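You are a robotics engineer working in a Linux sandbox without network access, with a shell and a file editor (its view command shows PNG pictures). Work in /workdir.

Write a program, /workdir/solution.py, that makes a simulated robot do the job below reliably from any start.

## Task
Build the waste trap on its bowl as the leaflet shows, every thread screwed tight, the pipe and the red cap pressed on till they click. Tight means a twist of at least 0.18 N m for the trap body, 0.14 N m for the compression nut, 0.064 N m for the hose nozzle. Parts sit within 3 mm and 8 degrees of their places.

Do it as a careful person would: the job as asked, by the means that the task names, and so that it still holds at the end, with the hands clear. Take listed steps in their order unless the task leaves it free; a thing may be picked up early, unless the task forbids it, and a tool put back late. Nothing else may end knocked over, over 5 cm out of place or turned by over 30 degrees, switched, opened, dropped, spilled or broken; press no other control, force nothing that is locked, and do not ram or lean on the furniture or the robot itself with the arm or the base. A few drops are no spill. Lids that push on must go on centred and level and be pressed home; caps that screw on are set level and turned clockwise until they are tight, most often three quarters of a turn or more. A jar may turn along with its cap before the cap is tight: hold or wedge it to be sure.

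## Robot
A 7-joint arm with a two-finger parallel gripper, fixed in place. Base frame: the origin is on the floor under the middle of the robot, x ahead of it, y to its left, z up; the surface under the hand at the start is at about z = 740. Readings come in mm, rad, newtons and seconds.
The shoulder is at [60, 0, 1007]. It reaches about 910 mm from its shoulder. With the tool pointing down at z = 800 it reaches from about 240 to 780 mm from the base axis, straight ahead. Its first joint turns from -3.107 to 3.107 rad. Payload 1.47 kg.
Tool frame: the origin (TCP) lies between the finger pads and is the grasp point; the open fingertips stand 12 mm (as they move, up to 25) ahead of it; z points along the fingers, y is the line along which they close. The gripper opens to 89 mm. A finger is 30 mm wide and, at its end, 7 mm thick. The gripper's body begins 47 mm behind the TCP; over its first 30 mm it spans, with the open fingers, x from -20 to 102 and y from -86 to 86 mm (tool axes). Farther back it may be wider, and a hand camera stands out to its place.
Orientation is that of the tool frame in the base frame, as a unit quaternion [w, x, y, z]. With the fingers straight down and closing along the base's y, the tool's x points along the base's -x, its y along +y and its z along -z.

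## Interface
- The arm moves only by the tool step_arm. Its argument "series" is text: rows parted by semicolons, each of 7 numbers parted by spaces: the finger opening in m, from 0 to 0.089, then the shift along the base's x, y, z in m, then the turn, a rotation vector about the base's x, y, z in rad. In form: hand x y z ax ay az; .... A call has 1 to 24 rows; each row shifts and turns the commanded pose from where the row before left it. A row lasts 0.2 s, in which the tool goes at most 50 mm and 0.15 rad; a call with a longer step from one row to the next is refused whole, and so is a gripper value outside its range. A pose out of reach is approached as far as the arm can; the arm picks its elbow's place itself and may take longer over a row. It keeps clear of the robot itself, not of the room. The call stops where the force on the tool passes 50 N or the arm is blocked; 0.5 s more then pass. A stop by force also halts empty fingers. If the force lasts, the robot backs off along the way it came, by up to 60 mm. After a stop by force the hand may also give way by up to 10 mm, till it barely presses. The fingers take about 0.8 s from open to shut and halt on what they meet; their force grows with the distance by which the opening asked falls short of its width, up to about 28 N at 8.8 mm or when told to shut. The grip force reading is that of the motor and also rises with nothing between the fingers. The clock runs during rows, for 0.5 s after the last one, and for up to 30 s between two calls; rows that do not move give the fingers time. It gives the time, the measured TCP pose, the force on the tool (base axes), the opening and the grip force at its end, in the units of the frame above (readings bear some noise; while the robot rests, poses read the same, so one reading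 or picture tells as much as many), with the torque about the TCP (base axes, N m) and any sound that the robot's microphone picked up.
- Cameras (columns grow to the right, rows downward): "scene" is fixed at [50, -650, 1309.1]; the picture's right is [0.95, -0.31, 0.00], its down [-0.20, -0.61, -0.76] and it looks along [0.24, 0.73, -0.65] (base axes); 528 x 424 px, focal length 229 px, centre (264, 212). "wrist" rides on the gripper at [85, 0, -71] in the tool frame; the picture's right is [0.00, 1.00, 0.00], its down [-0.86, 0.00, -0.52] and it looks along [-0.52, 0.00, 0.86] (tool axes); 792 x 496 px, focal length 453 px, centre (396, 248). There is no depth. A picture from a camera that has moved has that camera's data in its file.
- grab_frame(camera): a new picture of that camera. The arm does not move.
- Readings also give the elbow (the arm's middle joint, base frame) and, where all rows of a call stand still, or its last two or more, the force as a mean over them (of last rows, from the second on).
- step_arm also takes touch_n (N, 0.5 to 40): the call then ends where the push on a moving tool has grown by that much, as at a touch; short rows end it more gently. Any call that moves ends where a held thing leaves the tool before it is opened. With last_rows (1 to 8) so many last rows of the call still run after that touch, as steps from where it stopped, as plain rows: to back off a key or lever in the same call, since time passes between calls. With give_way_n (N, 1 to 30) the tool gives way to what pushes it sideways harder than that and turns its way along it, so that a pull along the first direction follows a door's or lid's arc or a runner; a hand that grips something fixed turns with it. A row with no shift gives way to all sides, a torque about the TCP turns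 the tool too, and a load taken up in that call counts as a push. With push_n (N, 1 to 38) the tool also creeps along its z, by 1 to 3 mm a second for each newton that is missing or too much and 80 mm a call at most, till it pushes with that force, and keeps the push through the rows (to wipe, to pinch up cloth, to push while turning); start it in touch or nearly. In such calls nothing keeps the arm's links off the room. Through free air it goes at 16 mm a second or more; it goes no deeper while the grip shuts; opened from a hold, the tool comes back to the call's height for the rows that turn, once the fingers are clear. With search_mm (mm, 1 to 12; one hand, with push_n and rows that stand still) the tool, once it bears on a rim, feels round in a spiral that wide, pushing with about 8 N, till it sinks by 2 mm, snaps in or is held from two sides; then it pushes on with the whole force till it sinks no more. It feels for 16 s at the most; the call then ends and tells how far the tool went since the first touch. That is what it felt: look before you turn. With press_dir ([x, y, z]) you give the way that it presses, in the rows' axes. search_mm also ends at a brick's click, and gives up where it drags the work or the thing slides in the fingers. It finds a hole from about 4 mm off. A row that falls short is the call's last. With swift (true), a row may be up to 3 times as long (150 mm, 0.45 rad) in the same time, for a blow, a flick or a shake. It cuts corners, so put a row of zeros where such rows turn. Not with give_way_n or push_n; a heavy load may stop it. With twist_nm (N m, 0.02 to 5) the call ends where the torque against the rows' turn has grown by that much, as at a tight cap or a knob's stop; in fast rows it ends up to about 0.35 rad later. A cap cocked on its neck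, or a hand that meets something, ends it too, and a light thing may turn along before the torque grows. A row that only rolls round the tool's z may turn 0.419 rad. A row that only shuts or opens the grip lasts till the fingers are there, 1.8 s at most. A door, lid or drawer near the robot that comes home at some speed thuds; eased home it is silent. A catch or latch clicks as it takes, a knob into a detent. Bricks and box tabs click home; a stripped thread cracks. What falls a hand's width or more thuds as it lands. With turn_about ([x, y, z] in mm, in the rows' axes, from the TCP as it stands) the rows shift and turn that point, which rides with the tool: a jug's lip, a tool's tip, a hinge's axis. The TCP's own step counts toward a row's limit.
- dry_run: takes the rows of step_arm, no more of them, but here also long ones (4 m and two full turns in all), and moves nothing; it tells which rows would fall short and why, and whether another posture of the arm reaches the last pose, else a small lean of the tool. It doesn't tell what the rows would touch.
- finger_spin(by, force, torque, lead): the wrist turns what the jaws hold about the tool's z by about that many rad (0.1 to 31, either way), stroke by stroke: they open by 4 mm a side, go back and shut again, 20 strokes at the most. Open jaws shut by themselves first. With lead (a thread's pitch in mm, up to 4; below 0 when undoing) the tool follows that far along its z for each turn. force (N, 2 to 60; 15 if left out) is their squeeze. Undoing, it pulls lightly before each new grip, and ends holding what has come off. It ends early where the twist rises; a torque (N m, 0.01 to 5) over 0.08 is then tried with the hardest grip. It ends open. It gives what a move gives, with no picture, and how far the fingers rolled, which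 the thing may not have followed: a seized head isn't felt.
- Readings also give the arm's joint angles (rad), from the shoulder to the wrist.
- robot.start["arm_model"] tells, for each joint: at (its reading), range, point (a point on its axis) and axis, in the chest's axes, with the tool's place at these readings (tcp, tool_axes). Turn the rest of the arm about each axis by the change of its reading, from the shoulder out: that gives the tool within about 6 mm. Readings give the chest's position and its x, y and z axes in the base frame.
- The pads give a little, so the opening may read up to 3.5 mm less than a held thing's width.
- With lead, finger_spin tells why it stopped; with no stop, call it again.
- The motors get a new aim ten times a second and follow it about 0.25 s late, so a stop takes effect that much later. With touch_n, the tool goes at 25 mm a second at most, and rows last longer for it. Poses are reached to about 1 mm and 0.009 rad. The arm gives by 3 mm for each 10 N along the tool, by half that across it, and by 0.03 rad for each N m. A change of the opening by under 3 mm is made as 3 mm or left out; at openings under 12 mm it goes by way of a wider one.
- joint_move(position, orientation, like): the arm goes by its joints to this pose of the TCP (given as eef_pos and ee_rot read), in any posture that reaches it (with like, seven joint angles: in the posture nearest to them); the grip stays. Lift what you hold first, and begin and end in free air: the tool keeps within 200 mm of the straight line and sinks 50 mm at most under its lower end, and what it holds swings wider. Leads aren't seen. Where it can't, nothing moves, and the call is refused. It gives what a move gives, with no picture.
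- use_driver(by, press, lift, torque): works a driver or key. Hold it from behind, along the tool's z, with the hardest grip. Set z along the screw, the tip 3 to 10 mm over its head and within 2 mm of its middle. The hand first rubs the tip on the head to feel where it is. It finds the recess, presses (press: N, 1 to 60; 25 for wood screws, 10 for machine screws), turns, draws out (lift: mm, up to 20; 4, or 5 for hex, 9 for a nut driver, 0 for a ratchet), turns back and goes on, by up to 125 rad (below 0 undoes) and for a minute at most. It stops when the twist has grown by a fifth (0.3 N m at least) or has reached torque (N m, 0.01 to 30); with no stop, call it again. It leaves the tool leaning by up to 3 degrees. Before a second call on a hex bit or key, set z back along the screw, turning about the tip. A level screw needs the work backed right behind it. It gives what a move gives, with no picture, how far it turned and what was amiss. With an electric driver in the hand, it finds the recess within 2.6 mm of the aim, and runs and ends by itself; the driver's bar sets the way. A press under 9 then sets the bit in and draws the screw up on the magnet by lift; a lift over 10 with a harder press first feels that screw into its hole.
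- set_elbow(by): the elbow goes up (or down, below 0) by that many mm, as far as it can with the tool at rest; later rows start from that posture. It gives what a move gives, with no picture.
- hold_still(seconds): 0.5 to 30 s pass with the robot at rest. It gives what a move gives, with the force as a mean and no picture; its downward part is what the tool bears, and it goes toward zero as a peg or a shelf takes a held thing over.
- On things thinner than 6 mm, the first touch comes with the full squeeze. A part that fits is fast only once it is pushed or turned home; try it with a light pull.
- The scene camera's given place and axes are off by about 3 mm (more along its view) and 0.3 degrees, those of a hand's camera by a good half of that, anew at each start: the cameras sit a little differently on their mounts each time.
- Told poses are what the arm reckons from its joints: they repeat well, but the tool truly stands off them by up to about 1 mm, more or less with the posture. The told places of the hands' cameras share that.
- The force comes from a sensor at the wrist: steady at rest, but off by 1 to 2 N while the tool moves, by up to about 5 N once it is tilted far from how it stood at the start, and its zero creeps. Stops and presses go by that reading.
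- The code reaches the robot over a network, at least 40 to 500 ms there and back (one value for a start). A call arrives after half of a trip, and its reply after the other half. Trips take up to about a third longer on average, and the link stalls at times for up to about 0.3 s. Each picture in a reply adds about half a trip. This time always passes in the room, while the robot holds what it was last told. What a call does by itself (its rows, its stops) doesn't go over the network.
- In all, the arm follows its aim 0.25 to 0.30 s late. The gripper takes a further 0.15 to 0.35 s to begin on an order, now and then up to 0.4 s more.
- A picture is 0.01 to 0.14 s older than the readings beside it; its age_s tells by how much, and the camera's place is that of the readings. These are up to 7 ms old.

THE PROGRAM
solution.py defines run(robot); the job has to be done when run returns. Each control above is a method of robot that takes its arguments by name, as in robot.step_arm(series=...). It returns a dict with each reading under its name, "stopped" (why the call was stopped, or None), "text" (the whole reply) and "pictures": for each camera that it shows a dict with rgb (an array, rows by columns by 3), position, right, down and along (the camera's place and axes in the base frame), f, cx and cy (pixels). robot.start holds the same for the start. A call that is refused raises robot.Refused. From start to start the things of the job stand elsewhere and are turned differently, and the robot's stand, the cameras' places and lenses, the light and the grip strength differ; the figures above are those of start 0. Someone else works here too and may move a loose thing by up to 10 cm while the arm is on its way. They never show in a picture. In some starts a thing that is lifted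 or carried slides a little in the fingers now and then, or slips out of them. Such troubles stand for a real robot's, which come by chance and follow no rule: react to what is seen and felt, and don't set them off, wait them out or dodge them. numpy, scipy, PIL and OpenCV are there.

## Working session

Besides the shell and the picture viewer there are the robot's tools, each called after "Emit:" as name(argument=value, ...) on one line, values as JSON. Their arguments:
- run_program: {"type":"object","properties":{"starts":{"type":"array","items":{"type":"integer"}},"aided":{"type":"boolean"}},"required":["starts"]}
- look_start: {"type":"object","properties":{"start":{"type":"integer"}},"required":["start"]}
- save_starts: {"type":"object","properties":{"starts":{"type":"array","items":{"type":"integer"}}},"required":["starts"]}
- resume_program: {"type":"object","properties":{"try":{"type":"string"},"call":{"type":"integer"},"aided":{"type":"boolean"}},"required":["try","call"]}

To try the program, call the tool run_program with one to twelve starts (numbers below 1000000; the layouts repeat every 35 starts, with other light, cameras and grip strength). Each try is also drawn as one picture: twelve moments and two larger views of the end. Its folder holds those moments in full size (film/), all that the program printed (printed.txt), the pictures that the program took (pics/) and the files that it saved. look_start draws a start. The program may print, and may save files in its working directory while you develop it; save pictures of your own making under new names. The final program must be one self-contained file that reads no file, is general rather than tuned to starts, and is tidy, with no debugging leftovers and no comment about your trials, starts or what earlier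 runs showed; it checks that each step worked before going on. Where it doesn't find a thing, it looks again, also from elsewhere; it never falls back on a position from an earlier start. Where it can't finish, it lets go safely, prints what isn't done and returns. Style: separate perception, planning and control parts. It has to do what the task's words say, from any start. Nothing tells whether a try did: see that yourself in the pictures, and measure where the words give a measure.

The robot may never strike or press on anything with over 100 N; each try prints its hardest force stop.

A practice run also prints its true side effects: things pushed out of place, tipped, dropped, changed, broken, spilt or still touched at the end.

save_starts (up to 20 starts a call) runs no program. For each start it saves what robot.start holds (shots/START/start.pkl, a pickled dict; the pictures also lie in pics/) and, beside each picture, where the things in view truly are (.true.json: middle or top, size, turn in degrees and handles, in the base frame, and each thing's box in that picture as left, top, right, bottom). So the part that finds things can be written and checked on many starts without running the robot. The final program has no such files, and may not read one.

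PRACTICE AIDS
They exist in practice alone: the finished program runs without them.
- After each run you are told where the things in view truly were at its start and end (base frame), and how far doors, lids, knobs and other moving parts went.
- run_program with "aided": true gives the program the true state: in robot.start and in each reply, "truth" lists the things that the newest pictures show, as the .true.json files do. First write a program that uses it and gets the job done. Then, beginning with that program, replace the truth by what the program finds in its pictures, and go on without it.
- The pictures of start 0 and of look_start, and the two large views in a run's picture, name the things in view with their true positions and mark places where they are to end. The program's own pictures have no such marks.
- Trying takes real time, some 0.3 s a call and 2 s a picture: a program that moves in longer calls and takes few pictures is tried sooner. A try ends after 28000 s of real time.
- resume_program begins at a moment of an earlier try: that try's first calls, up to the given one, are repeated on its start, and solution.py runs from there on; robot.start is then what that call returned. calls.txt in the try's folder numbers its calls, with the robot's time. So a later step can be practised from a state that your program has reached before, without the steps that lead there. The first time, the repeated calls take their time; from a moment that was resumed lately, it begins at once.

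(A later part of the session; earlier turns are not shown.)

```bash
cd /workdir; cat dev/src/40_plan.py; cat /tmp/t4.py; cat dev/data.py dev/par.sh dev/build.py
```

```text
def clearance(points, things, limit=60.0):
    """For each set of points, the least distance to any of the things, up to a limit."""
    least = np.full(points.shape[:-1], limit)
    for shape, pose in things:
        near = np.sum((points - pose.apply(shape.middle)) ** 2, -1) < (shape.radius + limit) ** 2
        if near.any():
            least[near] = np.minimum(least[near], shape.distance(pose.local(points[near])))
    return least.min(-1)


@dataclass
class Grasp:
    part: Part
    hold: Pose          # the part in the tool frame
    width: float        # the opening at which the pads meet it
    opening: float      # the opening to come and go with

    def tool(self, pose):
        return pose @ self.hold.inverse()


@dataclass
class Transfer:
    grasp: Grasp
    rest: Pose = None   # where the part is set down on the table; None if it goes onto the trap


def pinches(part, pose, outward, mounting):
    """Ways to grip a rigid part across its axis: tool poses, widths, pitches against the axis, and costs."""
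    across = np.cross(UP, pose.axis if abs(pose.axis[2]) < 0.99 else outward)
    across = unit(across - pose.axis * (across @ pose.axis))
    frames = np.column_stack([np.cross(across, pose.axis), across, pose.axis]) @ yawed(deg(np.arange(0, 360, 15)))
    found = []
    for radius, low, high in part.shape.pieces[0].drums:
        if high - low < 9 or (mounting and radius != part.grip[0]):
            continue
        sites = low + (high - low) * (np.arange((high - low) // 25 + 1) + 0.5) / ((high - low) // 25 + 1)
        for site, pitch in itertools.product(sites, deg(np.arange(-165, 181, 15))):
            axis, line, tip = (pitched(pitch) @ DOWN)[2], np.arange(low + 0.5, high) - site, fingertip(2 * radius)
            options = []
            for side, depth in itertools.product((-10, -5, 0, 5, 10), (2, 4, 6, 9, 13, 18, 24)):
                x, z = side + line * axis[0], line * axis[2] - depth
                contact = np.sum((np.abs(x) < 14) & (z < -0.5) & (z > -33))
                if contact >= 6:
                    options.append((0.06 * max(14 - contact, 0) + 0.01 * abs(side) + 0.004 * abs(depth - 9), side, depth))
            R = frames @ pitched(pitch) @ DOWN
            R = R[(R[:, 2, 2] < -0.3) & (np.abs(R[:, 2, 1]) < 0.55)]
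            lever = 0.004 * abs(site - part.shape.height / 2) + 0.01 * (part.shape.pieces[0].drums[:, 0].max() - radius)
            for cost, side, depth in options:
                p = pose.p + site * pose.axis - R @ [side, 0, tip - depth]
                found.append((p, R, np.tile([2 * radius, pitch, cost + lever], (len(R), 1))))
    p, R, rest = (np.concatenate(column) for column in zip(*found))
    return Pose(p, R), *rest.T


def wall_grips(part, pose, on_peg):
    """Ways to take a ring by its wall with one finger inside it: tool poses, widths and leans."""
    inner, outer = part.wall
    chord = np.sqrt(inner ** 2 - 15 ** 2)       # where the inner pad's corners meet the wall
    width, floor = outer - chord, (BOSS if on_peg else 0) + 0.6
    tools, leans = [], []
    for lean in sorted({part.lean, max(part.lean, deg(12))}) if on_peg else [0.0]:
        for yaw, flip in itertools.product(deg(np.arange(0, 360, 15)), (0, np.pi)):
            R = turn(-lean * X) @ DOWN
            edge = np.array([0, chord - (WALL_SLACK / 2 if lean == 0 else 0), floor])
            tool = Pose(edge - R @ [0, -(width + WALL_SLACK) / 2, fingertip(width)], R @ yawed(flip))
            tools.append(pose @ Pose(R=yawed(yaw)) @ tool)
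            leans.append(lean)
    return Pose.stack(tools), np.full(len(tools), width), np.array(leans)


WALL_SLACK = 5.0        # how much wider than a ring's wall the fingers come
STANDOFF = 50.0         # how far from a grasp the hand stops to look
HOVER = 22.0            # how far over the trap a part waits while both are measured


class Planner:
    """Chooses views, routes, grasps and resting places that the arm can reach without touching anything."""

    def __init__(self, chain, world):
        self.chain, self.world = chain, world

    def outward(self, point):
        return heading(bearing(point - self.chain.shoulder))

    # ---- reach and clearance

    def reach(self, tools, then=()):
        """Postures for tool poses and what each costs; infinite where they, or the poses that follow, fail."""
        q, reached = self.chain.solve(tools)
        for later in then:
            reached &= self.chain.solve(later, q, rounds=12)[1]
        points = self.chain.forward(q)[1]
        reached &= (np.abs(q[:, 6]) < 2.75) & (self.arm_room(points) > 0)
        strain = 0.02 * q[:, 6] ** 2 + 0.1 * q[:, 4] ** 2 + 0.5 * np.maximum(0.3 - np.abs(q[:, 5]), 0)
        return q, np.where(reached, strain + 5 * np.maximum(self.chain.stretch(points) - 0.95, 0), np.inf)

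    def arm_room(self, joints):
        """The room round the forearm and the wrist."""
        shares = np.linspace(0, 1, 6)[:, None]
        points = np.concatenate([joints[:, [a]] * (1 - shares) + joints[:, [b]] * shares for a, b in ((3, 4), (4, 6))], 1)
        return np.minimum(clearance(points, self.world.obstacles(), 120.0), points[..., 2].min(1) - TABLE) - 68

    def hand_room(self, tools, opening, but=None, extra=()):
        """The room round the hand: to the table and the slabs under it, and to all else."""
        world, things = self.world, self.world.obstacles(but) + list(extra)
        digits, palm = tools.apply(fingers(round(opening)).cloud(6)), tools.apply(PALM.cloud(14))
        below = [np.minimum(clearance(points, world.slabs(), 15.0), points[..., 2].min(1) - TABLE) for points in (digits, palm)]
        return np.minimum(below[0], below[1] - 8), np.minimum(clearance(digits, things, 25.0), clearance(palm, things, 30.0) - 5)

    # ---- routes

    def lowest(self, tool, opening, grasp):
        points = [fingers(round(opening)).cloud(20), PALM.cloud(30)]
        if grasp:
            points.append(grasp.hold.apply(grasp.part.shape.cloud(8)))
        return tool.apply(np.vstack(points))[..., 2].min(-1)

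    def raised(self, q, height, opening, grasp):
        """A posture over the given one with everything above a height, drawn in as far as reach demands."""
        tool = self.chain.forward(q)[0][0]
        rise = height - self.lowest(tool, opening, grasp)
        if rise < 3:
            return q
        options = tool.shifted(rise * UP - np.outer([0, 30, -40, 60, -80, 100, 150], self.outward(tool.p)))
        postures, reached = self.chain.solve(options, q)
        return postures[reached.argmax()] if reached.any() else None

    def route(self, start, goal, opening, grasp):
        """Postures that lead from one posture to another over everything on the table, or None."""
        tools = self.chain.forward([start, goal])[0]
        routes = [[goal]] if flat_distance(*tools.p) < 45 else []
        for extra in (0, 60, 120, 200, 280):
            vias = [self.raised(q, self.world.top() + 30 + extra, opening, grasp) for q in (start, goal)]
            if all(via is not None for via in vias):
                routes.append([via for via, q in zip(vias, (start, goal)) if via is not q] + [goal])
        for route in routes:
            legs = np.concatenate([np.linspace(a, b, 4 + int(np.abs(b - a).max() / 0.06)) for a, b in zip([start] + route, route)])
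            path, joints, _ = self.chain.forward(legs)
            room = np.minimum(*self.hand_room(path, opening))
            if grasp:
                load = (path @ grasp.hold).apply(grasp.part.shape.cloud(8))
                room = np.minimum(room, clearance(load, self.world.obstacles() + self.world.slabs()))
            if room.min() > min(6, room[0] - 2, room[-1] - 2) and self.arm_room(joints).min() > -10:
                return route
        return None

    # ---- views

    @staticmethod
    def camera_poses(target, rays, ups, distance):
        """Tool poses from which the camera sees the target along rays, a little over the picture's middle."""
        right = unit(np.cross(rays, ups))
        axes = np.stack([right, np.cross(rays, right), rays], -1) @ turn(deg(-6) * X)
        return Pose(target - distance * rays, axes) @ CAMERA.inverse()

    def sweep(self, again):
        """Views of the whole table: outward on the way there, inward on the way back."""
        views = []
        for angles, radius, slant, distance in ((range(-45, 106, 25), 690, 19, 560), (range(90, -31, -40), 390, -12, 470)):
            for out in heading(deg(np.array(angles) + 12 * again)):
                target = self.chain.shoulder * [1, 1, 0] + (radius + 40 * again) * out + TABLE * UP
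                ray = np.sin(deg(slant)) * out - np.cos(deg(slant)) * UP
                views.append(self.camera_poses(target, ray, out, distance))
        return Pose.stack(views)

    def views(self, target, distance, but=None, avoid=()):
        """Two postures from which a point shows from well apart; they keep off the rays to avoid, if they can."""
        world, out = self.world, self.outward(target)
        rays = np.array([np.sin(slant) * heading(bearing(out) + angle) - np.cos(slant) * UP
                         for slant in deg([12, 24, 36]) for angle in deg(np.arange(0, 360, 30))])
        rays = np.tile(rays, (3, 1))
        ups = np.repeat(heading(bearing(out) + deg([0, 70, -70])), len(rays) // 3, 0)
        tools = self.camera_poses(target, rays, ups, distance)
        q, cost = self.reach(tools)
        cost += np.where(self.hand_room(tools, 89)[1] > 15, 0, np.inf) + 0.3 * angle_between(tools.axis, -UP) ** 2
        eyes, around = target - distance * rays, target + 30 * heading(deg([0, 90, 180, 270]))
        for point in (target, *around):
            for shape, pose in world.covers(but):
                beyond = point + (point - eyes) * (point[2] - TABLE - 4) / (eyes[:, 2:] - point[2])
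                if flat_distance(pose.p, target) > 5:
                    cost += 0.15 * shape.hides(pose.local(beyond), pose.local(eyes))
        for ray in avoid:
            cost += 0.5 * (angle_between(rays, ray) < deg(14))
        pairs = cost[:, None] + cost + 2 * np.maximum(deg(42) - angle_between(rays[:, None], rays), 0)
        best = np.unravel_index(pairs.argmin(), pairs.shape)
        return [(tools[k], q[k]) for k in best] if np.isfinite(pairs.min()) else []

    # ---- grasps

    def sound_grasps(self, part, pose, tools, widths, slack, margin):
        """For each tool pose, what gripping the part there costs; infinite if it can't be done."""
        cost = np.full(len(tools), np.inf)
        for width in np.unique(widths):
            some = np.flatnonzero(widths == width)
            itself = [] if part.ring else [(part.shape, pose)]
            for opening, back, own in ((width, 0, None), (width + slack, 0, 1.5), (width + slack, 18, 1.5),
                                       (width + slack, STANDOFF, 4)):
                if len(some):
                    at = tools[some].backed(back)
                    below, beside = self.hand_room(at, opening, part)
                    points = at.apply(np.vstack([fingers(round(opening + 1)).cloud(6), PALM.cloud(14)]))
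                    good = clearance(points, itself, 10.0) > (own or -0.3)
                    if part.ring:
                        good &= clearance(points, self.world.covers(part), 10.0) > min(margin, 1.5)
                    else:
                        good &= (below > 1.2) & (beside > margin)
                    some = some[good]
            if len(some):
                at = tools[some]
                cost[some] = self.reach(at, (at.backed(STANDOFF), at.shifted(40 * UP)))[1]
        return cost

    def grasps(self, part, pose, tools, widths, costs, slacks):
        """Yields sound grasps out of those given, the cheap ones and those with more room first."""
        digits = np.array([[x, y, 0] for x in (-15, 15) for y in (-1, 1)])
        order = np.argsort(costs)
        order = order[np.isfinite(costs[order])]
        for slack, margin in slacks:
            seen = set()
            for first in range(0, len(order), 120):
                some = order[first:first + 120]
                some = np.array([k for k in some if tools.R[k].round(2).tobytes() not in seen and
                                 tools[k].apply(digits * [1, widths[k] / 2, 0] + fingertip(widths[k]) * UP)[:, 2].min() > TABLE])
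                if not len(some):
                    continue
                total = costs[some] + self.sound_grasps(part, pose, tools[some], widths[some], slack, margin)
                for k in some[np.argsort(total)][:np.isfinite(total).sum()]:
                    if tools.R[k].round(2).tobytes() not in seen:
                        seen.add(tools.R[k].round(2).tobytes())
                        yield k, Grasp(part, tools[k].inverse() @ pose, widths[k], widths[k] + slack)

    def over_seat(self, grasp):
        """The best pose in which to set a held part on the trap, at its seat's height, or None.

        The pipe may go in at another yaw, since it can be turned afterwards.
        """
        part, seat = grasp.part, self.world.seat(grasp.part)
        yaws = deg(np.array([0.0]) if part is TRAP else np.arange(-180, 180, 15))
        poses = seat @ Pose(np.zeros((len(yaws), 3)), yawed(yaws))
        tools = grasp.tool(poses)
        cost = self.reach(tools.shifted((part.mouth + HOVER) * UP), [tools])[1]
        depth = part.mouth - 1 if part.ring else part.mouth - 16 if part is INLET else 0
        room = self.hand_room(tools.shifted((depth + 8 * part.ring) * UP), grasp.opening, part)[1]
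        cost += np.where(room > (0.5 if part.grip else -10), 0.03 * np.maximum(10 - room, 0), np.inf)
        cost += (0.2 * (yaws != 0) + 0.05 * np.abs(yaws)) * part.keyed
        return poses[cost.argmin()] if np.isfinite(cost.min()) else None

    def spots(self, part):
        """Free, level places within easy reach, the best first."""
        world, reach = self.world, part.shape.radius + 10
        radii, angles = (a.ravel() for a in np.meshgrid(np.arange(400, 641, 20), deg(np.arange(-70, 131, 2.5))))
        points = self.chain.shoulder * [1, 1, 0] + radii[:, None] * heading(angles) + (TABLE + SLAB / 2) * UP
        good = inside_by(world.outline, points) > reach + 45
        heights = np.full(len(points), TABLE)
        for shape, pose in world.slabs():
            off = np.max(np.abs(pose.local(points))[:, :2] - shape.pieces[0].half[:2], 1)
            good &= (off > reach + 10) | (off < -reach - 10) & (shape is BOARD)
            heights[off < 0] += SLAB
        points[:, 2] = heights
        room = clearance(points[:, None] + np.outer([10, 40, 80], UP), world.obstacles(part), 200.0) - reach
        merit = np.where(good & (room > 15), np.minimum(room, 90) - 0.25 * np.abs(radii - 510), -np.inf)
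        merit -= 0.03 * flat_distance(points, world.stand.p)
        found = []
        while np.isfinite(merit.max()) and len(found) < 5:
            found.append(points[merit.argmax()])
            merit[flat_distance(points, found[-1]) < 70] = -np.inf
        return found

    def resting_place(self, grasp, tilts, spots):
        """The best way to set a held part down with its axis at one of some tilts, or None."""
        shape, hold = grasp.part.shape, grasp.hold
        pitch = np.arctan2(-hold.axis[0], -hold.axis[2])
        yaws = deg(np.arange(0, 360, 30))
        options = []
        for tilt, spot in itertools.product(tilts, spots):
            if abs(wrap(tilt - pitch)) < deg(70):
                R = yawed(bearing(self.outward(spot)) + yaws) @ pitched(tilt - pitch) @ DOWN @ hold.R
                R = R if grasp.part.grip else np.array([swing(r[:, 2], UP) @ r for r in R])
                p = spot - (R @ shape.middle) * [1, 1, 0] - np.min(R[:, 2] @ shape.cloud(6).T, 1)[:, None] * UP
                options += [Pose(*item) for item in zip(p, R)]
        if not options:
            return None
        poses = Pose.stack(options)
        tools = grasp.tool(poses)
        below, beside = np.min([self.hand_room(tools, opening, grasp.part) for opening in (grasp.width, grasp.opening)], 0)
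        some = np.flatnonzero((below > (0.3 if grasp.part.grip else -10)) & (beside > 8))
        if not len(some):
            return None
        cost = self.reach(tools[some], (tools[some].backed(STANDOFF), tools[some].shifted(40 * UP)))[1]
        cost += 0.3 * some / len(options) + 0.6 * np.sum(poses.axis[some] * self.outward(poses.p[some]), 1)
        return poses[some[cost.argmin()]] if np.isfinite(cost.min()) else None

    def transfer(self, part, pose):
        """What to do next with a loose part: onto the trap if that can be done, else a step toward it."""
        if part.ring:
            on_peg = abs(pose.p[2] - TABLE - PEG) < 5
            tools, widths, leans = wall_grips(part, pose, on_peg)
            for _, grasp in self.grasps(part, pose, tools, widths, 3 * leans, [(WALL_SLACK, 1.5)]):
                if self.over_seat(grasp) is not None:
                    return Transfer(grasp)
            return None
        slacks, out = [(14, 4), (8, 1)], self.outward(pose.p)
        tools, widths, pitches, costs = pinches(part, pose, out, mounting=True)
        costs = costs + angle_between(tools.axis, -UP) ** 2 + pitches ** 2
        costs[np.abs(pitches) > (deg(61) if part is INLET else 0)] = np.inf
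        for _, grasp in itertools.islice(self.grasps(part, pose, tools, widths, costs, slacks), 40):
            if self.over_seat(grasp) is not None:
                return Transfer(grasp)
        return self.restaging(part, pose)

    def restaging(self, part, pose):
        """A move that leaves a part within easy reach: upright if possible, else lying, else upside down."""
        tools, widths, pitches, costs = pinches(part, pose, self.outward(pose.p), mounting=False)
        spots, slacks = self.spots(part), [(14, 4), (8, 1)]
        branch_level = np.abs(tools.R[:, :, 1] @ pose.R[:, 0]) > 0.9 if part.keyed else True
        for tilts, allowed in (([0], part is not INLET), (deg([90, -90]), branch_level), ([np.pi], pose.axis[2] < -0.9)):
            ends = np.min([np.abs(wrap(pitches - tilt)) for tilt in tilts], 0)
            total = np.where(allowed & (ends < deg(70)), costs + angle_between(tools.axis, -UP) ** 2 + ends ** 2, np.inf)
            for _, grasp in itertools.islice(self.grasps(part, pose, tools, widths, total, slacks), 60):
                rest = self.resting_place(grasp, tilts, spots)
                if rest is not None:
                    return Transfer(grasp, rest)
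        return None
import sys; sys.path.insert(0,'/workdir/dev')
from data import *
for s in [int(a) for a in sys.argv[1:]]:
    w,ch=world_of(s); pl=Planner(ch,w); o=f'{s:2d}'
    for part in PARTS:
        t0=time.process_time(); o+=f' |{part.name[-4:]}'
        if part not in w.loose: o+=' unseen'
        else:
          if not pl.views(w.loose[part].apply(part.shape.middle),250,part): o+=' NOVIEW'
          for k in range(4):
            pose=w.loose[part]; t=pl.transfer(part,pose)
            if t is None: o+=f' FAIL(t{np.degrees(pose.tilt):.0f})'; break
            a=t.grasp.tool(pose); end=t.rest if t.rest is not None else pl.over_seat(t.grasp); b=t.grasp.tool(end)
            tl=lambda T: np.degrees(angle_between(T.axis,-UP))*np.sign(T.R[2,0]+1e-3)
            if t.rest is not None or abs(tl(a))>5 and not part.ring: o+=f" {np.degrees(pose.tilt):.0f}>{np.degrees(end.tilt):.0f}({tl(a):.0f},{tl(b):.0f},w{t.grasp.width:.0f}+{t.grasp.opening-t.grasp.width:.0f})"
            if t.rest is None: break
            w.loose[part]=t.rest
        w.loose.pop(part,None); w.built[part]=part.seat
        if time.process_time()-t0>4: o+=f' {time.process_time()-t0:.0f}s'
    print(o,flush=True)
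import sys; sys.path.insert(0,'/workdir/dev')
from viz import *
def data(s):
    D=load(f'/workdir/data/{s}.pk')
    for d in D.values(): d['rgb']=cv2.imdecode(d['png'],1)
    return D
def alltruth(D,upto=None):
    names={}
    for k,d in D.items():
        for t in d['truth'] or []: names[t['name']]=t
        if k==upto: break
    return names
def tpose(t): return Pose([*t['centre'][:2],740],yawed(deg(t['yaw'])))
def pics(D,keys,lens): 
    out=[]
    for k in keys:
        if k in D: d=D[k]; p=Picture(d,lens,Pose(d['p'],d['R']),d['w']); p.rgb=d['rgb']; out.append(p)
    return out
import glob,time
ALL=sorted(int(f.split('/')[-1][:-3]) for f in glob.glob('/workdir/data/*.pk'))
SURVEY=[f's{i}' for i in range(7)]
TN={'red cap':'blanking cap'}
def terr(part,pose,T):
    t=T.get(TN.get(part.name,part.name))
    if pose is None: return 'NONE'
    if t is None: return 'notruth'
    c=pose.apply(part.shape.middle); tl=np.degrees(pose.tilt)
    return f"{np.linalg.norm(c-t['centre']):.1f}/{tl-t['tilt']:.0f}"
def layout(D):
    lens=Lens(); P=pics(D,SURVEY,lens); lens.balance(P)
    G=Ground(P,TABLE+SLAB,[360,200],850); B=find_boards(P,G); S=find_stand(P,G)
    G0=Ground(P,TABLE,[360,200],850); out=find_table(G0,B+[(PLATE,S)]); L=find_leaflet(P,G0,out)
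    return lens,P,B,S,out,L
import os
def prepared(s):
    D=data(s); f=f'/workdir/data/{s}.lay'
    if not os.path.exists(f):
        lens,P,B,S,out,L=layout(D); C=pics(D,['b0','b1','b2','b3'],lens); lens.mount,_=calibrate(BOWL,tpose(alltruth(D)['trap bowl stand']),C); pickle.dump((lens,S,out,L),open(f,'wb'))
    lens,S,out,L=load(f); return D,lens,[(LEAFLET,L),(BOWL,S),(LUG,S)],out
def two(D,lens,part):
    n=TN.get(part.name,part.name); T=alltruth(D,n); c=np.array(T[n]['centre']); P=pics(D,SURVEY,lens)
    far=min((p for p in P if p.shows(p.project(c)+np.array([[0,0],[25,25],[-25,-25],[25,-25],[-25,25]])).all()),key=lambda p:abs(flat_distance(p.camera.p,c)-230),default=P[3])
    return pics(D,[n],lens)+[far],T
NOM=Pose([85,0,-71],Rotation.from_matrix(np.array([[0,1,0],[-0.8562,0,-0.5167],[-0.5167,0,0.8562]]).T).as_matrix())
def pics(D,keys,lens): 
    out=[]
    for k in keys:
        if k in D:
            d=D[k]; told=Pose(d['position'],Rotation.from_matrix(np.column_stack([d['right'],d['down'],d['along']])).as_matrix())
            p=Picture(d,lens,told@NOM.inverse(),d['w']); p.rgb=d['rgb']; out.append(p)
    return out
def layout(D):
    lens=Lens(); P=pics(D,SURVEY,lens); lens.balance(P)
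    G=Ground(P,TABLE+SLAB,[360,200],850); B=find_boards(P,G); S=find_stand(P,G)
    G0=Ground(P,TABLE,[360,200],850); out=find_table(G0,B+[(PLATE,S)]); L=find_leaflet(P,G0,out)
    sl=calibrate(lens,P,[b for b in B if b[0] is BOARD]+[(PLATE,S)],D['s0']['w'])
    return lens,P,sl,sl[-1][1],out,L
def prepared(s):
    D=data(s); f=f'/workdir/data/{s}.lay'
    if not os.path.exists(f):
        lens,P,B,S,out,L=layout(D); pickle.dump((lens,S,out,L),open(f,'wb')); print('   cal',s,lens.mount.p,np.degrees(turn_vector(lens.mount.R)),[round(p.p[2],1) for _,p in B])
    lens,S,out,L=load(f); return D,lens,[(LEAFLET,L),(BOWL,S),(LUG,S)],out
def world_of(s):
    f=f'/workdir/data/{s}.world'
    D=data(s); w=World()
    if not os.path.exists(f):
        P=pics(D,SURVEY,w.lens); w.read_layout(P,D['s0']['w']); w.read_parts(P,PARTS)
        for part in list(w.loose):
            if TN.get(part.name,part.name) in D:
                V,T=two(D,w.lens,part); r=search(part,V,w.covers(part),w.outline,w.loose[part])
                if r: w.loose[part]=r.pose
        nm={id(v):k for k,v in globals().items() if isinstance(v,Shape)}
        pickle.dump((w.outline,[(nm[id(a)],b) for a,b in w.boards],w.leaflet[0][1],w.stand,{p.name:v for p,v in w.loose.items()}),open(f,'wb'))
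    w.outline,b,l,w.stand,lo=load(f); w.boards=[(globals()[n],p) for n,p in b]; w.leaflet=[(LEAFLET,l)]; w.loose={p:lo[p.name] for p in PARTS if p.name in lo}
    return w,Chain(load(f'/workdir/shots/{s}/start.pkl'))
(python3 $1 0 1 2 3 5 6 > /tmp/a.txt 2>&1 & python3 $1 16 18 19 23 27 28 > /tmp/b.txt 2>&1; wait); cat /tmp/a.txt /tmp/b.txt
import glob,sys
src=''.join(open(f).read() for f in sorted(glob.glob('/workdir/dev/src/*.py')))
open('/workdir/dev/trap.py','w').write(src)
if len(sys.argv)>1: open('/workdir/solution.py','w').write(src)
```

```bash
cd /workdir; cat dev/src/20_vision.py dev/src/24_layout.py
```

```text
# ======================================================================================
# Perception
# ======================================================================================

class Lens:
    """What has been learnt about the hand camera: how it truly sits, and its colour cast."""

    # log(red / green) and log(blue / green) of each paint but black
    HUES = np.array([(-0.18, 0.14), (0.16, -0.30), (0.02, -0.05), (-0.13, -0.11), (-0.34, 0.42), (0.74, -0.13), (0.37, -0.23)])

    def __init__(self):
        self.mount = Pose()
        self.cast = np.zeros(2)
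        self.offsets = []

    def place(self, frame, tool):
        """The camera's told place, less the steady offset by which it differs from the arm's own reckoning."""
        axes = np.column_stack([frame['right'], frame['down'], frame['along']])
        self.offsets.append(frame['position'] - tool.apply(CAMERA.p))
        return Pose(frame['position'] - np.median(self.offsets, 0), Rotation.from_matrix(axes).as_matrix())

    def paints(self, hues):
        return np.argmin([np.sum((hues - self.cast - hue) ** 2, -1) for hue in self.HUES], 0)

    def balance(self, pictures):
        """Takes the cast from the table and the boards."""
        hues = np.concatenate([picture.hues[picture.free][::20] for picture in pictures])
        for _ in range(3):
            paints = self.paints(hues)
            found = [np.median(hues[paints == p], 0) - self.HUES[p] for p in (Paint.CLOTH, Paint.WOOD) if np.any(paints == p)]
            self.cast = np.mean(found, 0) if found else self.cast


class Picture:
    """One frame of the hand camera, with its geometry and the fingers masked out."""

    def __init__(self, frame, lens, tool, opening):
        self.told = lens.place(frame, tool)
        self.lens, self.tool, self.f = lens, self.told @ CAMERA.inverse(), frame['f']
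        self.centre = np.array([frame['cx'], frame['cy']]) - 0.5
        self.size = np.array(frame['rgb'].shape[1::-1])
        self.tones = cv2.GaussianBlur(np.log(frame['rgb'].astype(np.float32) + 12), (0, 0), 0.7)
        self.camera = self.told @ lens.mount
        hidden = np.zeros(self.size[::-1], np.uint8)
        for piece in fingers(round(opening)).pieces:
            corners = np.clip(self.project(tool.apply(piece.cloud(100))), -1e4, 1e4)
            cv2.fillConvexPoly(hidden, cv2.convexHull(corners.astype(np.int32)), 1)
        self.free = cv2.dilate(hidden, np.ones((11, 11), np.uint8)) == 0

    @property
    def hues(self):
        return cv2.GaussianBlur(self.tones[..., [0, 2]] - self.tones[..., [1]], (0, 0), 0.7)

    def paints(self):
        return self.lens.paints(self.hues).astype(np.uint8)

    def painted(self, paint):
        """Where the picture has this paint. Thin rings blur, so they are also told by contrast."""
        if paint not in (Paint.BLACK, Paint.BLUE):
            return self.paints == paint
        width = np.ones((int(12 * self.f / (self.camera.p[2] - TABLE)) | 1,) * 2, np.uint8)
        if paint == Paint.BLUE:
            blue = ((self.hues - self.lens.cast) @ [-1, 1]).astype(np.float32)
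            return (self.paints == paint) | (blue > 0.15) & (cv2.morphologyEx(blue, cv2.MORPH_TOPHAT, width) > 0.25)
        dip = cv2.morphologyEx(self.tones.max(-1), cv2.MORPH_BLACKHAT, width)
        return (dip > 0.2) & (self.paints == Paint.GREY) | (dip > 0.6) & (self.paints == Paint.WOOD)

    def project(self, points):
        local = self.camera.local(points)
        return self.centre + self.f * local[..., :2] / np.maximum(local[..., 2:], 1e-3)

    def rays(self, pixels):
        flat = (np.asarray(pixels, float) - self.centre) / self.f
        return unit(np.concatenate([flat, np.ones_like(flat[..., :1])], -1) @ self.camera.R.T)

    def on_level(self, pixels, height):
        rays = self.rays(pixels)
        return self.camera.p + rays * (height - self.camera.p[2]) / np.minimum(rays[..., 2:], -1e-3)

    def frames(self, pixels):
        return np.all((pixels >= 3) & (pixels < self.size - 3), -1)

    def shows(self, pixels):
        """Whether pixels lie in the frame and clear of the fingers."""
        at = np.clip(np.round(pixels), 0, self.size - 1).astype(int)
        return self.frames(pixels) & self.free[at[..., 1], at[..., 0]]

    @staticmethod
    def sample(image, pixels):
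        pixels = pixels.astype(np.float32)
        return cv2.remap(image, pixels[..., 0], pixels[..., 1], cv2.INTER_LINEAR, borderMode=cv2.BORDER_REPLICATE)


def edge_spacing(picture, pose):
    return max(1.0, 4 * np.linalg.norm(pose.p - picture.camera.p) / picture.f)


def match_edges(picture, shape, pose, reach, covers, masked):
    """Pairs the edges that the shape should show with edges in the picture, within reach (pixels).

    Gives the points (base frame), their normals in the picture, how far along these the picture's
    edge lies, and how clear it is (0 to 1).
    """
    eye = picture.camera.p
    points, tangents, _ = shape.edges(pose.local(eye), edge_spacing(picture, pose))
    points, tangents = pose.apply(points), tangents @ pose.R.T
    pixels = picture.project(points)
    keep = picture.shows(pixels) if masked else picture.frames(pixels)
    for other, at in covers:
        keep &= ~other.hides(at.local(points), at.local(eye))
    points, pixels = points[keep], pixels[keep]
    if not len(points):
        return points, pixels, np.zeros(0), np.zeros(0)
    along = unit(picture.project(points + 0.1 * tangents[keep]) - pixels)
    normals = np.column_stack([along[:, 1], -along[:, 0]])
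    offsets = np.arange(-np.ceil(reach) - 1.5, np.ceil(reach) + 1.6, 0.5)
    line = pixels[:, None] + offsets[:, None] * normals[:, None]
    tones = sum(picture.sample(picture.tones, line + s * along[:, None]) for s in (-1.2, 0, 1.2)) / 3
    slope = tones[:, 2:] - tones[:, :-2]
    grey = slope.mean(-1, keepdims=True)
    strength = np.sqrt(grey[..., 0] ** 2 + 4 * np.sum((slope - grey) ** 2, -1))
    left, middle, right = strength[:, :-2], strength[:, 1:-1], strength[:, 2:]
    offsets = offsets[2:-2]
    clear = middle ** 2 / (middle ** 2 + 0.05 ** 2)
    merit = ((middle >= left) & (middle > right)) * clear * middle ** 0.4 * np.exp(-(offsets / reach) ** 2)
    rows, best = np.arange(len(points)), merit.argmax(1)
    left, middle, right = left[rows, best], middle[rows, best], right[rows, best]
    fine = np.clip(0.25 * (right - left) / np.maximum(2 * middle - left - right, 1e-6), -0.3, 0.3)
    return points, normals, offsets[best] + fine, clear[rows, best] * (merit[rows, best] > 0)


def edge_gradients(picture, points, normals):
    """How far each edge moves along its normal (pixels) for each mm that its point moves."""
    local = picture.camera.local(points)
    depth = local[:, 2:]
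    return picture.f / depth * np.hstack([normals, -np.sum(normals * local[:, :2], 1, keepdims=True) / depth]) @ picture.camera.R.T


def edge_equations(picture, shape, pose, reach, covers, masked=True):
    """Rows for a least-squares step of the pose (shift, turn) and of the camera, with misses and weights."""
    points, normals, miss, clear = match_edges(picture, shape, pose, reach, covers, masked)
    pull = edge_gradients(picture, points, normals)
    own = pull @ picture.camera.R
    rows = np.hstack([pull, np.cross(points - pose.p, pull), -own, -np.cross(picture.camera.local(points), own)])
    return rows, miss, clear / (1 + (2 * miss / reach) ** 2)


def doubt(shifts, turns, axes=np.eye(3)):
    """How firmly a fit keeps to its guess, given how far that may be off along and about some axes."""
    return block_diag(*(axes @ np.diag(1 / np.square(spread)) @ axes.T for spread in (shifts, turns)))


def fit_step(pose, guess, firmness, rows, miss, weight):
    """One least-squares step of a pose."""
    drift = np.r_[pose.p - guess.p, turn_vector(pose.R @ guess.R.T)]
    step = np.linalg.solve(rows.T @ (rows * weight[:, None]) + firmness, rows.T @ (weight * miss) - firmness @ drift)
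    return Pose(pose.p + step[:3], turn(step[3:]) @ pose.R)


def refine(shape, guess, pictures, firmness, reaches=(10, 7, 5, 3, 2, 1.5), covers=()):
    """Fits a shape's edges to pictures. Gives its pose and the share of its edges that were found."""
    pose, sharpness = guess, 0.0
    for reach in reaches:
        found = [edge_equations(picture, shape, pose, reach, covers) for picture in pictures]
        rows, miss, weight = (np.concatenate(column) for column in zip(*found))
        if len(miss) < 10:
            return pose, 0.0
        pose, sharpness = fit_step(pose, guess, firmness, rows[:, :6], miss, weight / reach ** 2), weight.mean()
    return pose, sharpness


class PadOutline:
    """The far edge and the end of each open finger pad in the tool frame, as the hand camera sees them."""

    def __init__(self, opening):
        self.corner = np.array([-15.7, opening / 2 + 0.7, fingertip(opening) - 0.9])

    def edges(self, eye, spacing):
        runs = [(self.corner + length * along, along) for along in (X, -UP) for length in np.arange(5, 25, spacing / 2)]
        points, tangents = np.array(runs).swapaxes(0, 1)
        return np.vstack([points, points * [1, -1, 1]]), np.vstack([tangents, tangents]), None


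def calibrate(lens, pictures, slabs, opening):
    """Finds how the hand camera truly sits, from the finger pads near by and from slabs on the table far off.

    slabs are pairs of shape and pose; they are given back with their poses mended.
    """
    count, start = len(slabs), [pose for _, pose in slabs]
    firmness = 1 / np.r_[np.tile([20, 20, 0.7, 1e-5, 1e-5, 0.05], count), 2, 2, 2, 0.004, 0.004, 0.004] ** 2
    for reach in (12, 8, 6, 4, 3, 2, 1.5, 1.5):
        drift = [np.r_[pose.p - first.p, 0, 0, 0] for (_, pose), first in zip(slabs, start)]
        left, right = np.diag(firmness), -firmness * np.concatenate([*drift, lens.mount.p, turn_vector(lens.mount.R)])
        for picture in pictures:
            for k, (shape, pose) in enumerate([*slabs, (PadOutline(opening), picture.tool)]):
                rows, miss, weight = edge_equations(picture, shape, pose, reach, (), masked=k < count)
                wide = np.zeros((len(rows), len(firmness)))
                wide[:, 6 * k:6 * k + 6], wide[:, -6:] = rows[:, :6], rows[:, 6:]
                left += wide.T @ (wide * weight[:, None]) / reach ** 2
                right += wide.T @ (weight * miss) / reach ** 2
        steps = np.linalg.solve(left, right).reshape(-1, 6)
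        slabs = [(shape, Pose(pose.p + step[:3], turn(step[3:]) @ pose.R)) for (shape, pose), step in zip(slabs, steps)]
        lens.mount = lens.mount @ Pose(steps[-1, :3], turn(steps[-1, 3:]))
        for picture in pictures:
            picture.camera = picture.told @ lens.mount
    return slabs


class Ground:
    """The paints of some pictures, laid out on a level grid at one height."""

    CELL = 4.0

    def __init__(self, pictures, height, centre, reach):
        ticks = np.arange(-reach, reach + 1, self.CELL)
        self.points = np.stack(np.meshgrid(centre[0] + ticks, centre[1] + ticks, [height]), -1)[:, :, 0]
        self.votes = np.zeros((len(Paint), len(ticks), len(ticks)), np.float32)
        for picture in pictures:
            pixels = picture.project(self.points)
            rows, columns = np.nonzero(picture.shows(pixels))
            u, v = np.round(pixels[rows, columns]).astype(int).T
            self.votes[picture.paints[v, u], rows, columns] += 1
        self.seen = self.votes.any(0)

    def share(self, *paints):
        return self.votes[list(paints)].sum(0) / np.maximum(self.votes.sum(0), 1)

    def match(self, slab, signs, yaws):
        """Lays a slab where the signs are most positive inside it and negative around it. Gives pose and score."""
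        ticks = self.CELL * np.arange(-int(slab.radius / self.CELL) - 30, int(slab.radius / self.CELL) + 31)
        grid = np.stack(np.meshgrid(ticks, ticks, [SLAB / 2]), -1)[:, :, 0]
        best = None, -1.0
        for yaw in yaws:
            distance = slab.distance(grid @ yawed(yaw))
            inside, around = distance < 0, (distance >= 0) & (distance < 20)
            scores = cv2.filter2D(signs.astype(np.float32), -1, inside / inside.sum() - around / around.sum(),
                                  borderType=cv2.BORDER_CONSTANT) / 2
            if scores.max() > best[1]:
                best = Pose([*self.points.reshape(-1, 3)[scores.argmax(), :2], TABLE], yawed(yaw)), scores.max()
        return best


ON_TABLE = doubt((6, 6, 0.01), (1e-4, 1e-4, 0.06))


def find_boards(pictures, ground):
    """The parts boards and their pegs, as pairs of shape and pose."""
    signs, found = ground.share(Paint.WOOD) - ground.share(Paint.CLOTH), []
    for _ in range(2):
        pose, score = ground.match(BOARD, signs, deg(np.arange(0, 180, 4)))
        if score < 0.45:
            break
        pose = refine(BOARD, pose, pictures, ON_TABLE)[0]
        signs[BOARD.distance(pose.local(ground.points)) < 10] = 0
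        options = [(pegs, pose @ Pose(R=yawed(yaw))) for pegs in (TRAP_PEGS, INLET_PEGS) for yaw in (0, np.pi)]
        found += [(BOARD, pose), max(options, key=lambda option: refine(*option, pictures, 20 * ON_TABLE, (3, 2, 1.5))[1])]
    return found


def find_stand(pictures, ground, branches):
    """The pose of the bowl's stand, with x toward its lug, or None.

    The square plate leaves four choices; the lug and the branches (points in the stand's frame) decide.
    """
    signs = ground.share(Paint.GREEN) - ground.share(Paint.CLOTH, Paint.WOOD)
    pose, score = ground.match(PLATE, signs, deg(np.arange(0, 90, 4)))
    if score < 0.3:
        return None
    pose = refine(PLATE, pose, pictures, ON_TABLE, (14, 10, 7, 5, 3, 2))[0]
    points = np.vstack([Block((40, 50), (-5, 5), (28, 28.1)).cloud(1), *branches])

    def greyness(option):
        votes = []
        for picture in pictures:
            pixels = picture.project(option.apply(points[~BOWL.hides(points, option.local(picture.camera.p))]))
            u, v = np.round(pixels[picture.shows(pixels)]).astype(int).T
            votes.extend(picture.paints[v, u] == Paint.GREY)
        return (np.sum(votes) + 1) / (len(votes) + 2)

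    return max((pose @ Pose(R=yawed(k * np.pi / 2)) for k in range(4)), key=greyness)


def find_table(ground, slabs):
    """The corners of the table top, as far as it has been seen."""
    top = ground.share(Paint.CLOTH) > 0.3
    for shape, pose in slabs:
        top |= shape.distance(pose.local(ground.points)) < 10
    labels, count = ndimage.label(ndimage.binary_opening(top, iterations=2))
    largest = labels == 1 + np.argmax(np.bincount(labels.ravel(), minlength=2)[1:])
    if not count:
        return None
    return cv2.convexHull(cv2.boxPoints(cv2.minAreaRect(ground.points[largest, :2].astype(np.float32))))[:, 0]


def inside_by(outline, points):
    """How far points lie inside a convex, counter-clockwise outline."""
    along = unit(np.roll(outline, -1, 0) - outline)
    inward = np.column_stack([-along[:, 1], along[:, 0]])
    return np.min(points[..., :2] @ inward.T - np.sum(outline * inward, 1), -1)


def find_leaflet(pictures, ground, outline):
    """The pose of the leaflet, from the patch of table that it hides, or None."""
    hidden = ground.share(Paint.CLOTH, Paint.WOOD) < 0.01
    signs = np.where(hidden, 1, -1) * (ground.seen & (inside_by(outline, ground.points) > 0))
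    pose, score = ground.match(Shape(Block((-210, 210), (-96.5, 96.5), (0, SLAB))), signs, deg(np.arange(0, 180, 4)))
    if score < 0.3:
        return None
    if pose.local(np.zeros(3))[1] > 0:
        pose = pose @ Pose(R=yawed(np.pi))
    return refine(LEAF, pose, pictures, ON_TABLE, (20, 14, 10, 7, 5, 3))[0]
```

```bash
cd /workdir; cat dev/src/26_parts.py; cat dev/viz.py dev/mont.py
```

```text
class Evidence:
    """Where a picture speaks for (+1) or against (-1) a part being there, and where it can't tell (0)."""

    def __init__(self, picture, part, covers, outline=None):
        self.picture, self.part = picture, part
        pixels = np.stack(np.meshgrid(*(np.arange(1.5, n, 4) for n in picture.size)), -1)
        eye, ends = picture.camera.p, picture.on_level(pixels, TABLE).reshape(-1, 3)
        blind = np.zeros(len(ends), bool) if outline is None else inside_by(outline, ends) < 4
        for shape, pose in covers:
            near = np.linalg.norm(np.cross(pose.apply(shape.middle) - eye, unit(ends - eye)), axis=1) < shape.radius + 2
            blind[near] |= shape.hides(pose.local(ends[near]), pose.local(eye))
        blind = cv2.dilate(blind.reshape(pixels.shape[:2]).astype(np.uint8), np.ones((3, 3), np.uint8))
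        known = picture.free & (cv2.resize(blind, tuple(picture.size), interpolation=cv2.INTER_NEAREST) == 0)
        murky = (picture.tones.max(-1) < np.log(50)) | (picture.paints == Paint.BROWN) & (part.paint == Paint.RED)
        self.signs = (np.where(picture.painted(part.paint), 1, np.where(murky, 0, -1)) * known).astype(np.float32)

    def field(self):
        """Distance from the painted patches (pixels, below 0 inside), its gradient, and the signs."""
        painted = cv2.medianBlur((self.signs > 0).astype(np.uint8), 3 if self.part.ring else 5)
        outside, inside = (cv2.distanceTransform(mask, cv2.DIST_L2, 5) for mask in (1 - painted, painted))
        distance = cv2.GaussianBlur(outside - inside, (0, 0), 1.0)
        return np.dstack([distance, *np.gradient(distance)[::-1], np.abs(self.signs)])

    def outline_equations(self, pose, reach):
        """Rows, misses and weights that draw the part's outline onto the border of the paint."""
        picture = self.picture
        points = pose.apply(self.part.shape.outline(pose.local(picture.camera.p), 2 * edge_spacing(picture, pose)))
        points = points[picture.shows(picture.project(points))]
        if not len(points):
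            return np.zeros((0, 6)), np.zeros(0), np.zeros(0)
        pixels = picture.project(points)
        found = picture.sample(self.field, pixels[None])[0]
        distance, normals = found[:, 0], unit(found[:, 1:3])
        known = picture.sample(self.field, (pixels - (distance[:, None] - 2) * normals)[None])[0, :, 3]
        pull, reach = edge_gradients(picture, points, normals), reach * self.scale(pose.p)
        return np.hstack([pull, np.cross(points - pose.p, pull)]), -distance, known * found[:, 3] / (reach ** 2 + distance ** 2)

    def scale(self, point):
        """Pixels to the mm at a point."""
        return self.picture.f / max(self.picture.camera.local(point)[2], 30)

    def patch(self, pixel, cell, cells):
        """The signs round a pixel, averaged on a square grid of so many cells."""
        side = int(round(cell * cells))
        move = np.array([[1, 0, (side - 1) / 2 - pixel[0]], [0, 1, (side - 1) / 2 - pixel[1]]])
        return cv2.resize(cv2.warpAffine(self.signs, move, (side, side)), (cells, cells), interpolation=cv2.INTER_AREA)

    def stencils(self, poses, pixel, fineness):
        """For each pose, weights on a grid round a pixel: positive on the part, negative next to it."""
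        shape = self.part.shape
        spacing, cells = shape.radius / fineness, int(2.7 * fineness) + 6
        cell = spacing * self.scale(poses.apply([shape.middle])[:, 0].mean(0))
        pixels = self.picture.project(poses.apply(shape.cloud(0.8 * spacing)))
        at = np.clip(((pixels - pixel) / cell + cells / 2).astype(int), 0, cells - 1)
        masks = np.zeros((len(poses), cells, cells), np.uint8)
        masks[np.arange(len(poses))[:, None], at[..., 1], at[..., 0]] = 1
        rim = np.ones((2 * (fineness // 7) + 1,) * 2, np.uint8)
        around = np.array([cv2.dilate(mask, rim) for mask in masks]) - masks
        inner, outer = (m / np.maximum(m.sum((1, 2), keepdims=True), 1) for m in (masks, around))
        return ((inner - outer) / 2).astype(np.float32), cell

    def agreement(self, pose):
        """How well the part's outline at this pose agrees (-1 to 1), and the share of it that could be judged."""
        pixel = self.picture.project(pose.apply(self.part.shape.middle))
        if np.any(np.abs(pixel - self.picture.centre) > self.picture.size):
            return 0.0, 0.0
        (stencil,), cell = self.stencils(Pose.stack([pose]), pixel, 40)
        patch = self.patch(pixel, cell, len(stencil))
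        judged = np.sum(np.abs(stencil * patch))
        return np.sum(stencil * patch) / max(judged, 1e-6), judged

    def blobs(self):
        """Patches of the part's paint that are large enough: their middles and their reach, in pixels."""
        shape, mask = self.part.shape, (self.signs > 0).astype(np.uint8)
        scale = self.picture.f / (self.picture.camera.p[2] - TABLE)
        width = np.ones((int(3.5 * scale) + 1,) * 2, np.uint8)
        mask = cv2.morphologyEx(mask, cv2.MORPH_CLOSE if self.part.ring else cv2.MORPH_OPEN, width)
        boxes = cv2.connectedComponentsWithStats(mask)[2][1:]
        least = (shape.radius * scale) ** 2 * (0.25 if self.part.ring else 0.5)
        return [(np.array([x + w / 2, y + h / 2]) - 0.5, max(w, h) / 2) for x, y, w, h, area in boxes if area > least]

    def guesses(self, pixel, reach):
        """Poses on the table whose outline fits best at a blob, the best first."""
        shape, turns = self.part.shape, rest_turns(self.part)
        points = shape.cloud(6) - shape.middle
        lift = -np.min(turns[:, 2] @ points.T, 1)
        found = []
        for floor in floors(self.part) if self.part.ring else [TABLE + SLAB / 2]:
            for first in range(0, len(turns), 200):
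                R, heights = turns[first:first + 200], floor + lift[first:first + 200, None]
                poses = Pose(self.picture.on_level(pixel, heights) - R @ shape.middle, R)
                stencils, cell = self.stencils(poses, pixel, 14)
                slack = int(np.clip(reach / cell - 6, 6, 60))
                patch = self.patch(pixel, cell, stencils.shape[1] + 2 * slack)
                for k, stencil in enumerate(stencils):
                    _, score, _, at = cv2.minMaxLoc(cv2.matchTemplate(patch, stencil, cv2.TM_CCORR))
                    found.append((score, R[k], heights[k], pixel + (np.array(at) - slack) * cell))
        found.sort(key=lambda item: -item[0])
        kept = []
        for score, R, height, middle in found[:400]:
            columns = [0, 2] if self.part.keyed else [2]
            if score > 0.25 and all(np.abs(R - other.R)[:, columns].max() > 0.4 for other in kept):
                kept.append(Pose(self.picture.on_level(middle, height) - R @ shape.middle, R))
        return kept[:12]


@functools.lru_cache(maxsize=None)
def rest_turns(part):
    """Rotations that cover all the ways in which a part may lie."""
    axes = []
    for tilt in deg(np.arange(0, 46 if part.ring else 181, 15)):
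        count = max(1, int(round(2 * np.pi * np.sin(tilt) / deg(15))))
        axes.extend(np.sin(tilt) * heading(2 * np.pi * np.arange(count) / count) + np.cos(tilt) * UP)
    rolls = yawed(deg(np.arange(0, 360, 18 if part.keyed else 360)))
    return np.concatenate([swing(UP, axis) @ rolls for axis in axes])


@dataclass
class Sighting:
    pose: Pose
    outline: float      # agreement of the outline with the paint
    sharpness: float    # share of the edges that were found
    merit: float        # for choosing among sightings of one part

    @property
    def good(self):
        return self.outline > 0.5 and self.sharpness > 0.25


ROUGH = doubt((15, 15, 10), (0.3, 0.3, 0.3))
CLOSE = doubt((2, 2, 2), (0.06, 0.06, 0.06))
LEVEL = doubt((4, 4, 0.4), (1e-4, 1e-4, 0.1))


def floors(part):
    """The heights at which a part may stand: table, board, and for a ring its peg."""
    return TABLE + np.array([0, SLAB, PEG] if part.ring else [0, SLAB])


def draw_in(guess, evidences, firmness):
    """Moves a rough guess till its outline lies on the border of the paint."""
    pose = guess
    for reach in (6, 5, 4, 3, 2, 1.5, 1, 1):
        found = [evidence.outline_equations(pose, reach) for evidence in evidences]
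        pose = fit_step(pose, guess, firmness, *(np.concatenate(column) for column in zip(*found)))
    return pose


def appraise(part, guess, evidences, covers, firmness, reaches=(4, 3, 2, 1.5)):
    """Fits a part's edges from a close guess, and tells how well the pictures bear the result out."""
    pictures = [evidence.picture for evidence in evidences]
    pose, sharpness = refine(part.shape, guess, pictures, firmness, reaches, covers)
    agreement, judged = np.array([evidence.agreement(pose) for evidence in evidences]).T
    outline = np.sum(agreement * judged) / max(judged.sum(), 0.45 * len(evidences))
    weights = np.concatenate([edge_equations(picture, part.shape, pose, 1.5, covers)[2] for picture in pictures])
    rims = sum(2 * np.pi * part.shape.radius / edge_spacing(picture, pose) for picture in pictures)
    return Sighting(pose, outline, sharpness, outline + 0.4 * np.sum(weights - 0.3) / rims)


def alike(part, a, b, within):
    columns = [0, 2] if part.keyed else [2]
    return np.abs(a.R - b.R)[:, columns].max() < within and np.linalg.norm(a.p - b.p) < 40 * within


def sightings_from(part, guesses, evidences, covers):
    """Works rough guesses out. One that stands nearly on end is also tried squarely on each floor."""
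    shape, drawn, squared = part.shape, [], []
    for guess in guesses:
        pose = draw_in(guess, evidences, ROUGH)
        if not any(alike(part, pose, other, 0.08) for other in drawn):
            drawn.append(pose)
    found = [appraise(part, pose, evidences, covers, CLOSE) for pose in drawn]
    best = max(found, key=lambda sighting: sighting.outline, default=None)
    if best is not None and abs(best.pose.axis[2]) > 0.75 and part is not INLET:
        centre = best.pose.apply(shape.middle)
        for floor, axis in itertools.product(floors(part), (UP,) if part.ring else (UP, -UP)):
            R = swing(best.pose.axis, axis) @ best.pose.R
            guess = Pose([*centre[:2], floor + shape.height / 2] - R @ shape.middle, R)
            sighting = appraise(part, draw_in(guess, evidences, LEVEL), evidences, covers, LEVEL)
            sighting.merit += 0.05
            squared.append(sighting)
    return [s for s in found + squared if s.good and -6 < s.pose.apply(shape.cloud(6))[:, 2].min() - TABLE < 34]


def search(part, pictures, covers, outline, last=None):
    """Looks for a loose part all over some pictures; last is its last known pose. Gives the best sighting, or None."""
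    evidences = [Evidence(picture, part, covers, outline) for picture in pictures]
    blobs = [(evidence, *blob) for evidence in evidences for blob in evidence.blobs()]

    def cut(evidence, pixel, reach):
        """How badly the frame, the fingers and other things cut into the view of a blob."""
        seen = np.abs(evidence.patch(pixel, max(reach, 8) / 3, 8)).mean()
        return 1 - seen + 0.1 * np.linalg.norm(pixel - evidence.picture.centre) / evidence.picture.f

    done, sightings = [], []
    for evidence, pixel, reach in sorted(blobs, key=lambda blob: cut(*blob)):
        place = evidence.picture.on_level(pixel, TABLE + 25)
        if any(flat_distance(place, other) < part.shape.radius + 10 for other in done):
            continue
        done.append(place)
        views = sorted((e for e in evidences if e.picture.shows(e.picture.project(place))),
                       key=lambda e: cut(e, e.picture.project(place), reach))[:3] or [evidence]
        near = [(shape, pose) for shape, pose in covers if flat_distance(pose.p, place) < shape.radius + 120]
        known = [last] if last is not None and flat_distance(last.p, place) < 1.5 * part.shape.radius + 15 else []
        sightings += sightings_from(part, known + evidence.guesses(pixel, reach), views, near)
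    return max(sightings, key=lambda sighting: sighting.merit, default=None)
import pickle
from trap import *
from mont import mont
np.set_printoptions(precision=2,suppress=True,linewidth=200)
def load(f): return pickle.load(open(f,'rb'))
def overlay(pic,items,size=280,z=2,centre=None,flip=False,sp=1.0):
    pts=[]
    for sh,pose in items:
        p,_,_=sh.edges(pose.local(pic.camera.p),sp); pts.append((pic.project(pose.apply(p)),np.ones(len(p),bool)))
    allp=np.vstack([p for p,o in pts]) if pts else np.zeros((0,2))
    c=(allp.min(0)+allp.max(0))/2 if centre is None else np.array(centre,float)
    if size is None: size=max(40,np.ptp(allp,axis=0).max()*1.15); z=z/size
    n=int(round(size*z)); M=np.array([[z,0,n/2-c[0]*z],[0,z,n/2-c[1]*z]])
    im=cv2.warpAffine(np.ascontiguousarray(pic.rgb[:,:,::-1]),M,(n,n),flags=cv2.INTER_CUBIC)
    for p,o in pts:
        for (x,y),oo in zip(p@M[:,:2].T+M[:,2],o):
            if abs(x)<1e4 and abs(y)<1e4: cv2.circle(im,(int(x*8),int(y*8)),7,(0,0,255) if oo else (0,200,0),-1,cv2.LINE_AA,3)
    return np.ascontiguousarray(im[::-1,::-1]) if flip else im
import sys, cv2, numpy as np
def mont(files, cols, out, scale=1.0, labels=None):
    ims=[cv2.imread(f) if isinstance(f,str) else f for f in files]
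    ims=[cv2.resize(i,None,fx=scale,fy=scale,interpolation=cv2.INTER_AREA if scale<1 else cv2.INTER_CUBIC) for i in ims]
    h=max(i.shape[0] for i in ims); w=max(i.shape[1] for i in ims)
    rows=(len(ims)+cols-1)//cols
    M=np.zeros((rows*h,cols*w,3),np.uint8)
    for k,i in enumerate(ims):
        r,c=divmod(k,cols); M[r*h:r*h+i.shape[0],c*w:c*w+i.shape[1]]=i
        if labels is not None: cv2.putText(M,str(labels[k]),(c*w+3,r*h+16),0,0.55,(0,255,255),2)
    cv2.imwrite(out,M)
if __name__=='__main__':
    out,cols,scale=sys.argv[1],int(sys.argv[2]),float(sys.argv[3])
    fs=sys.argv[4:]
    mont(fs,cols,out,scale,[f.split('/')[-1][:-4] for f in fs])
```

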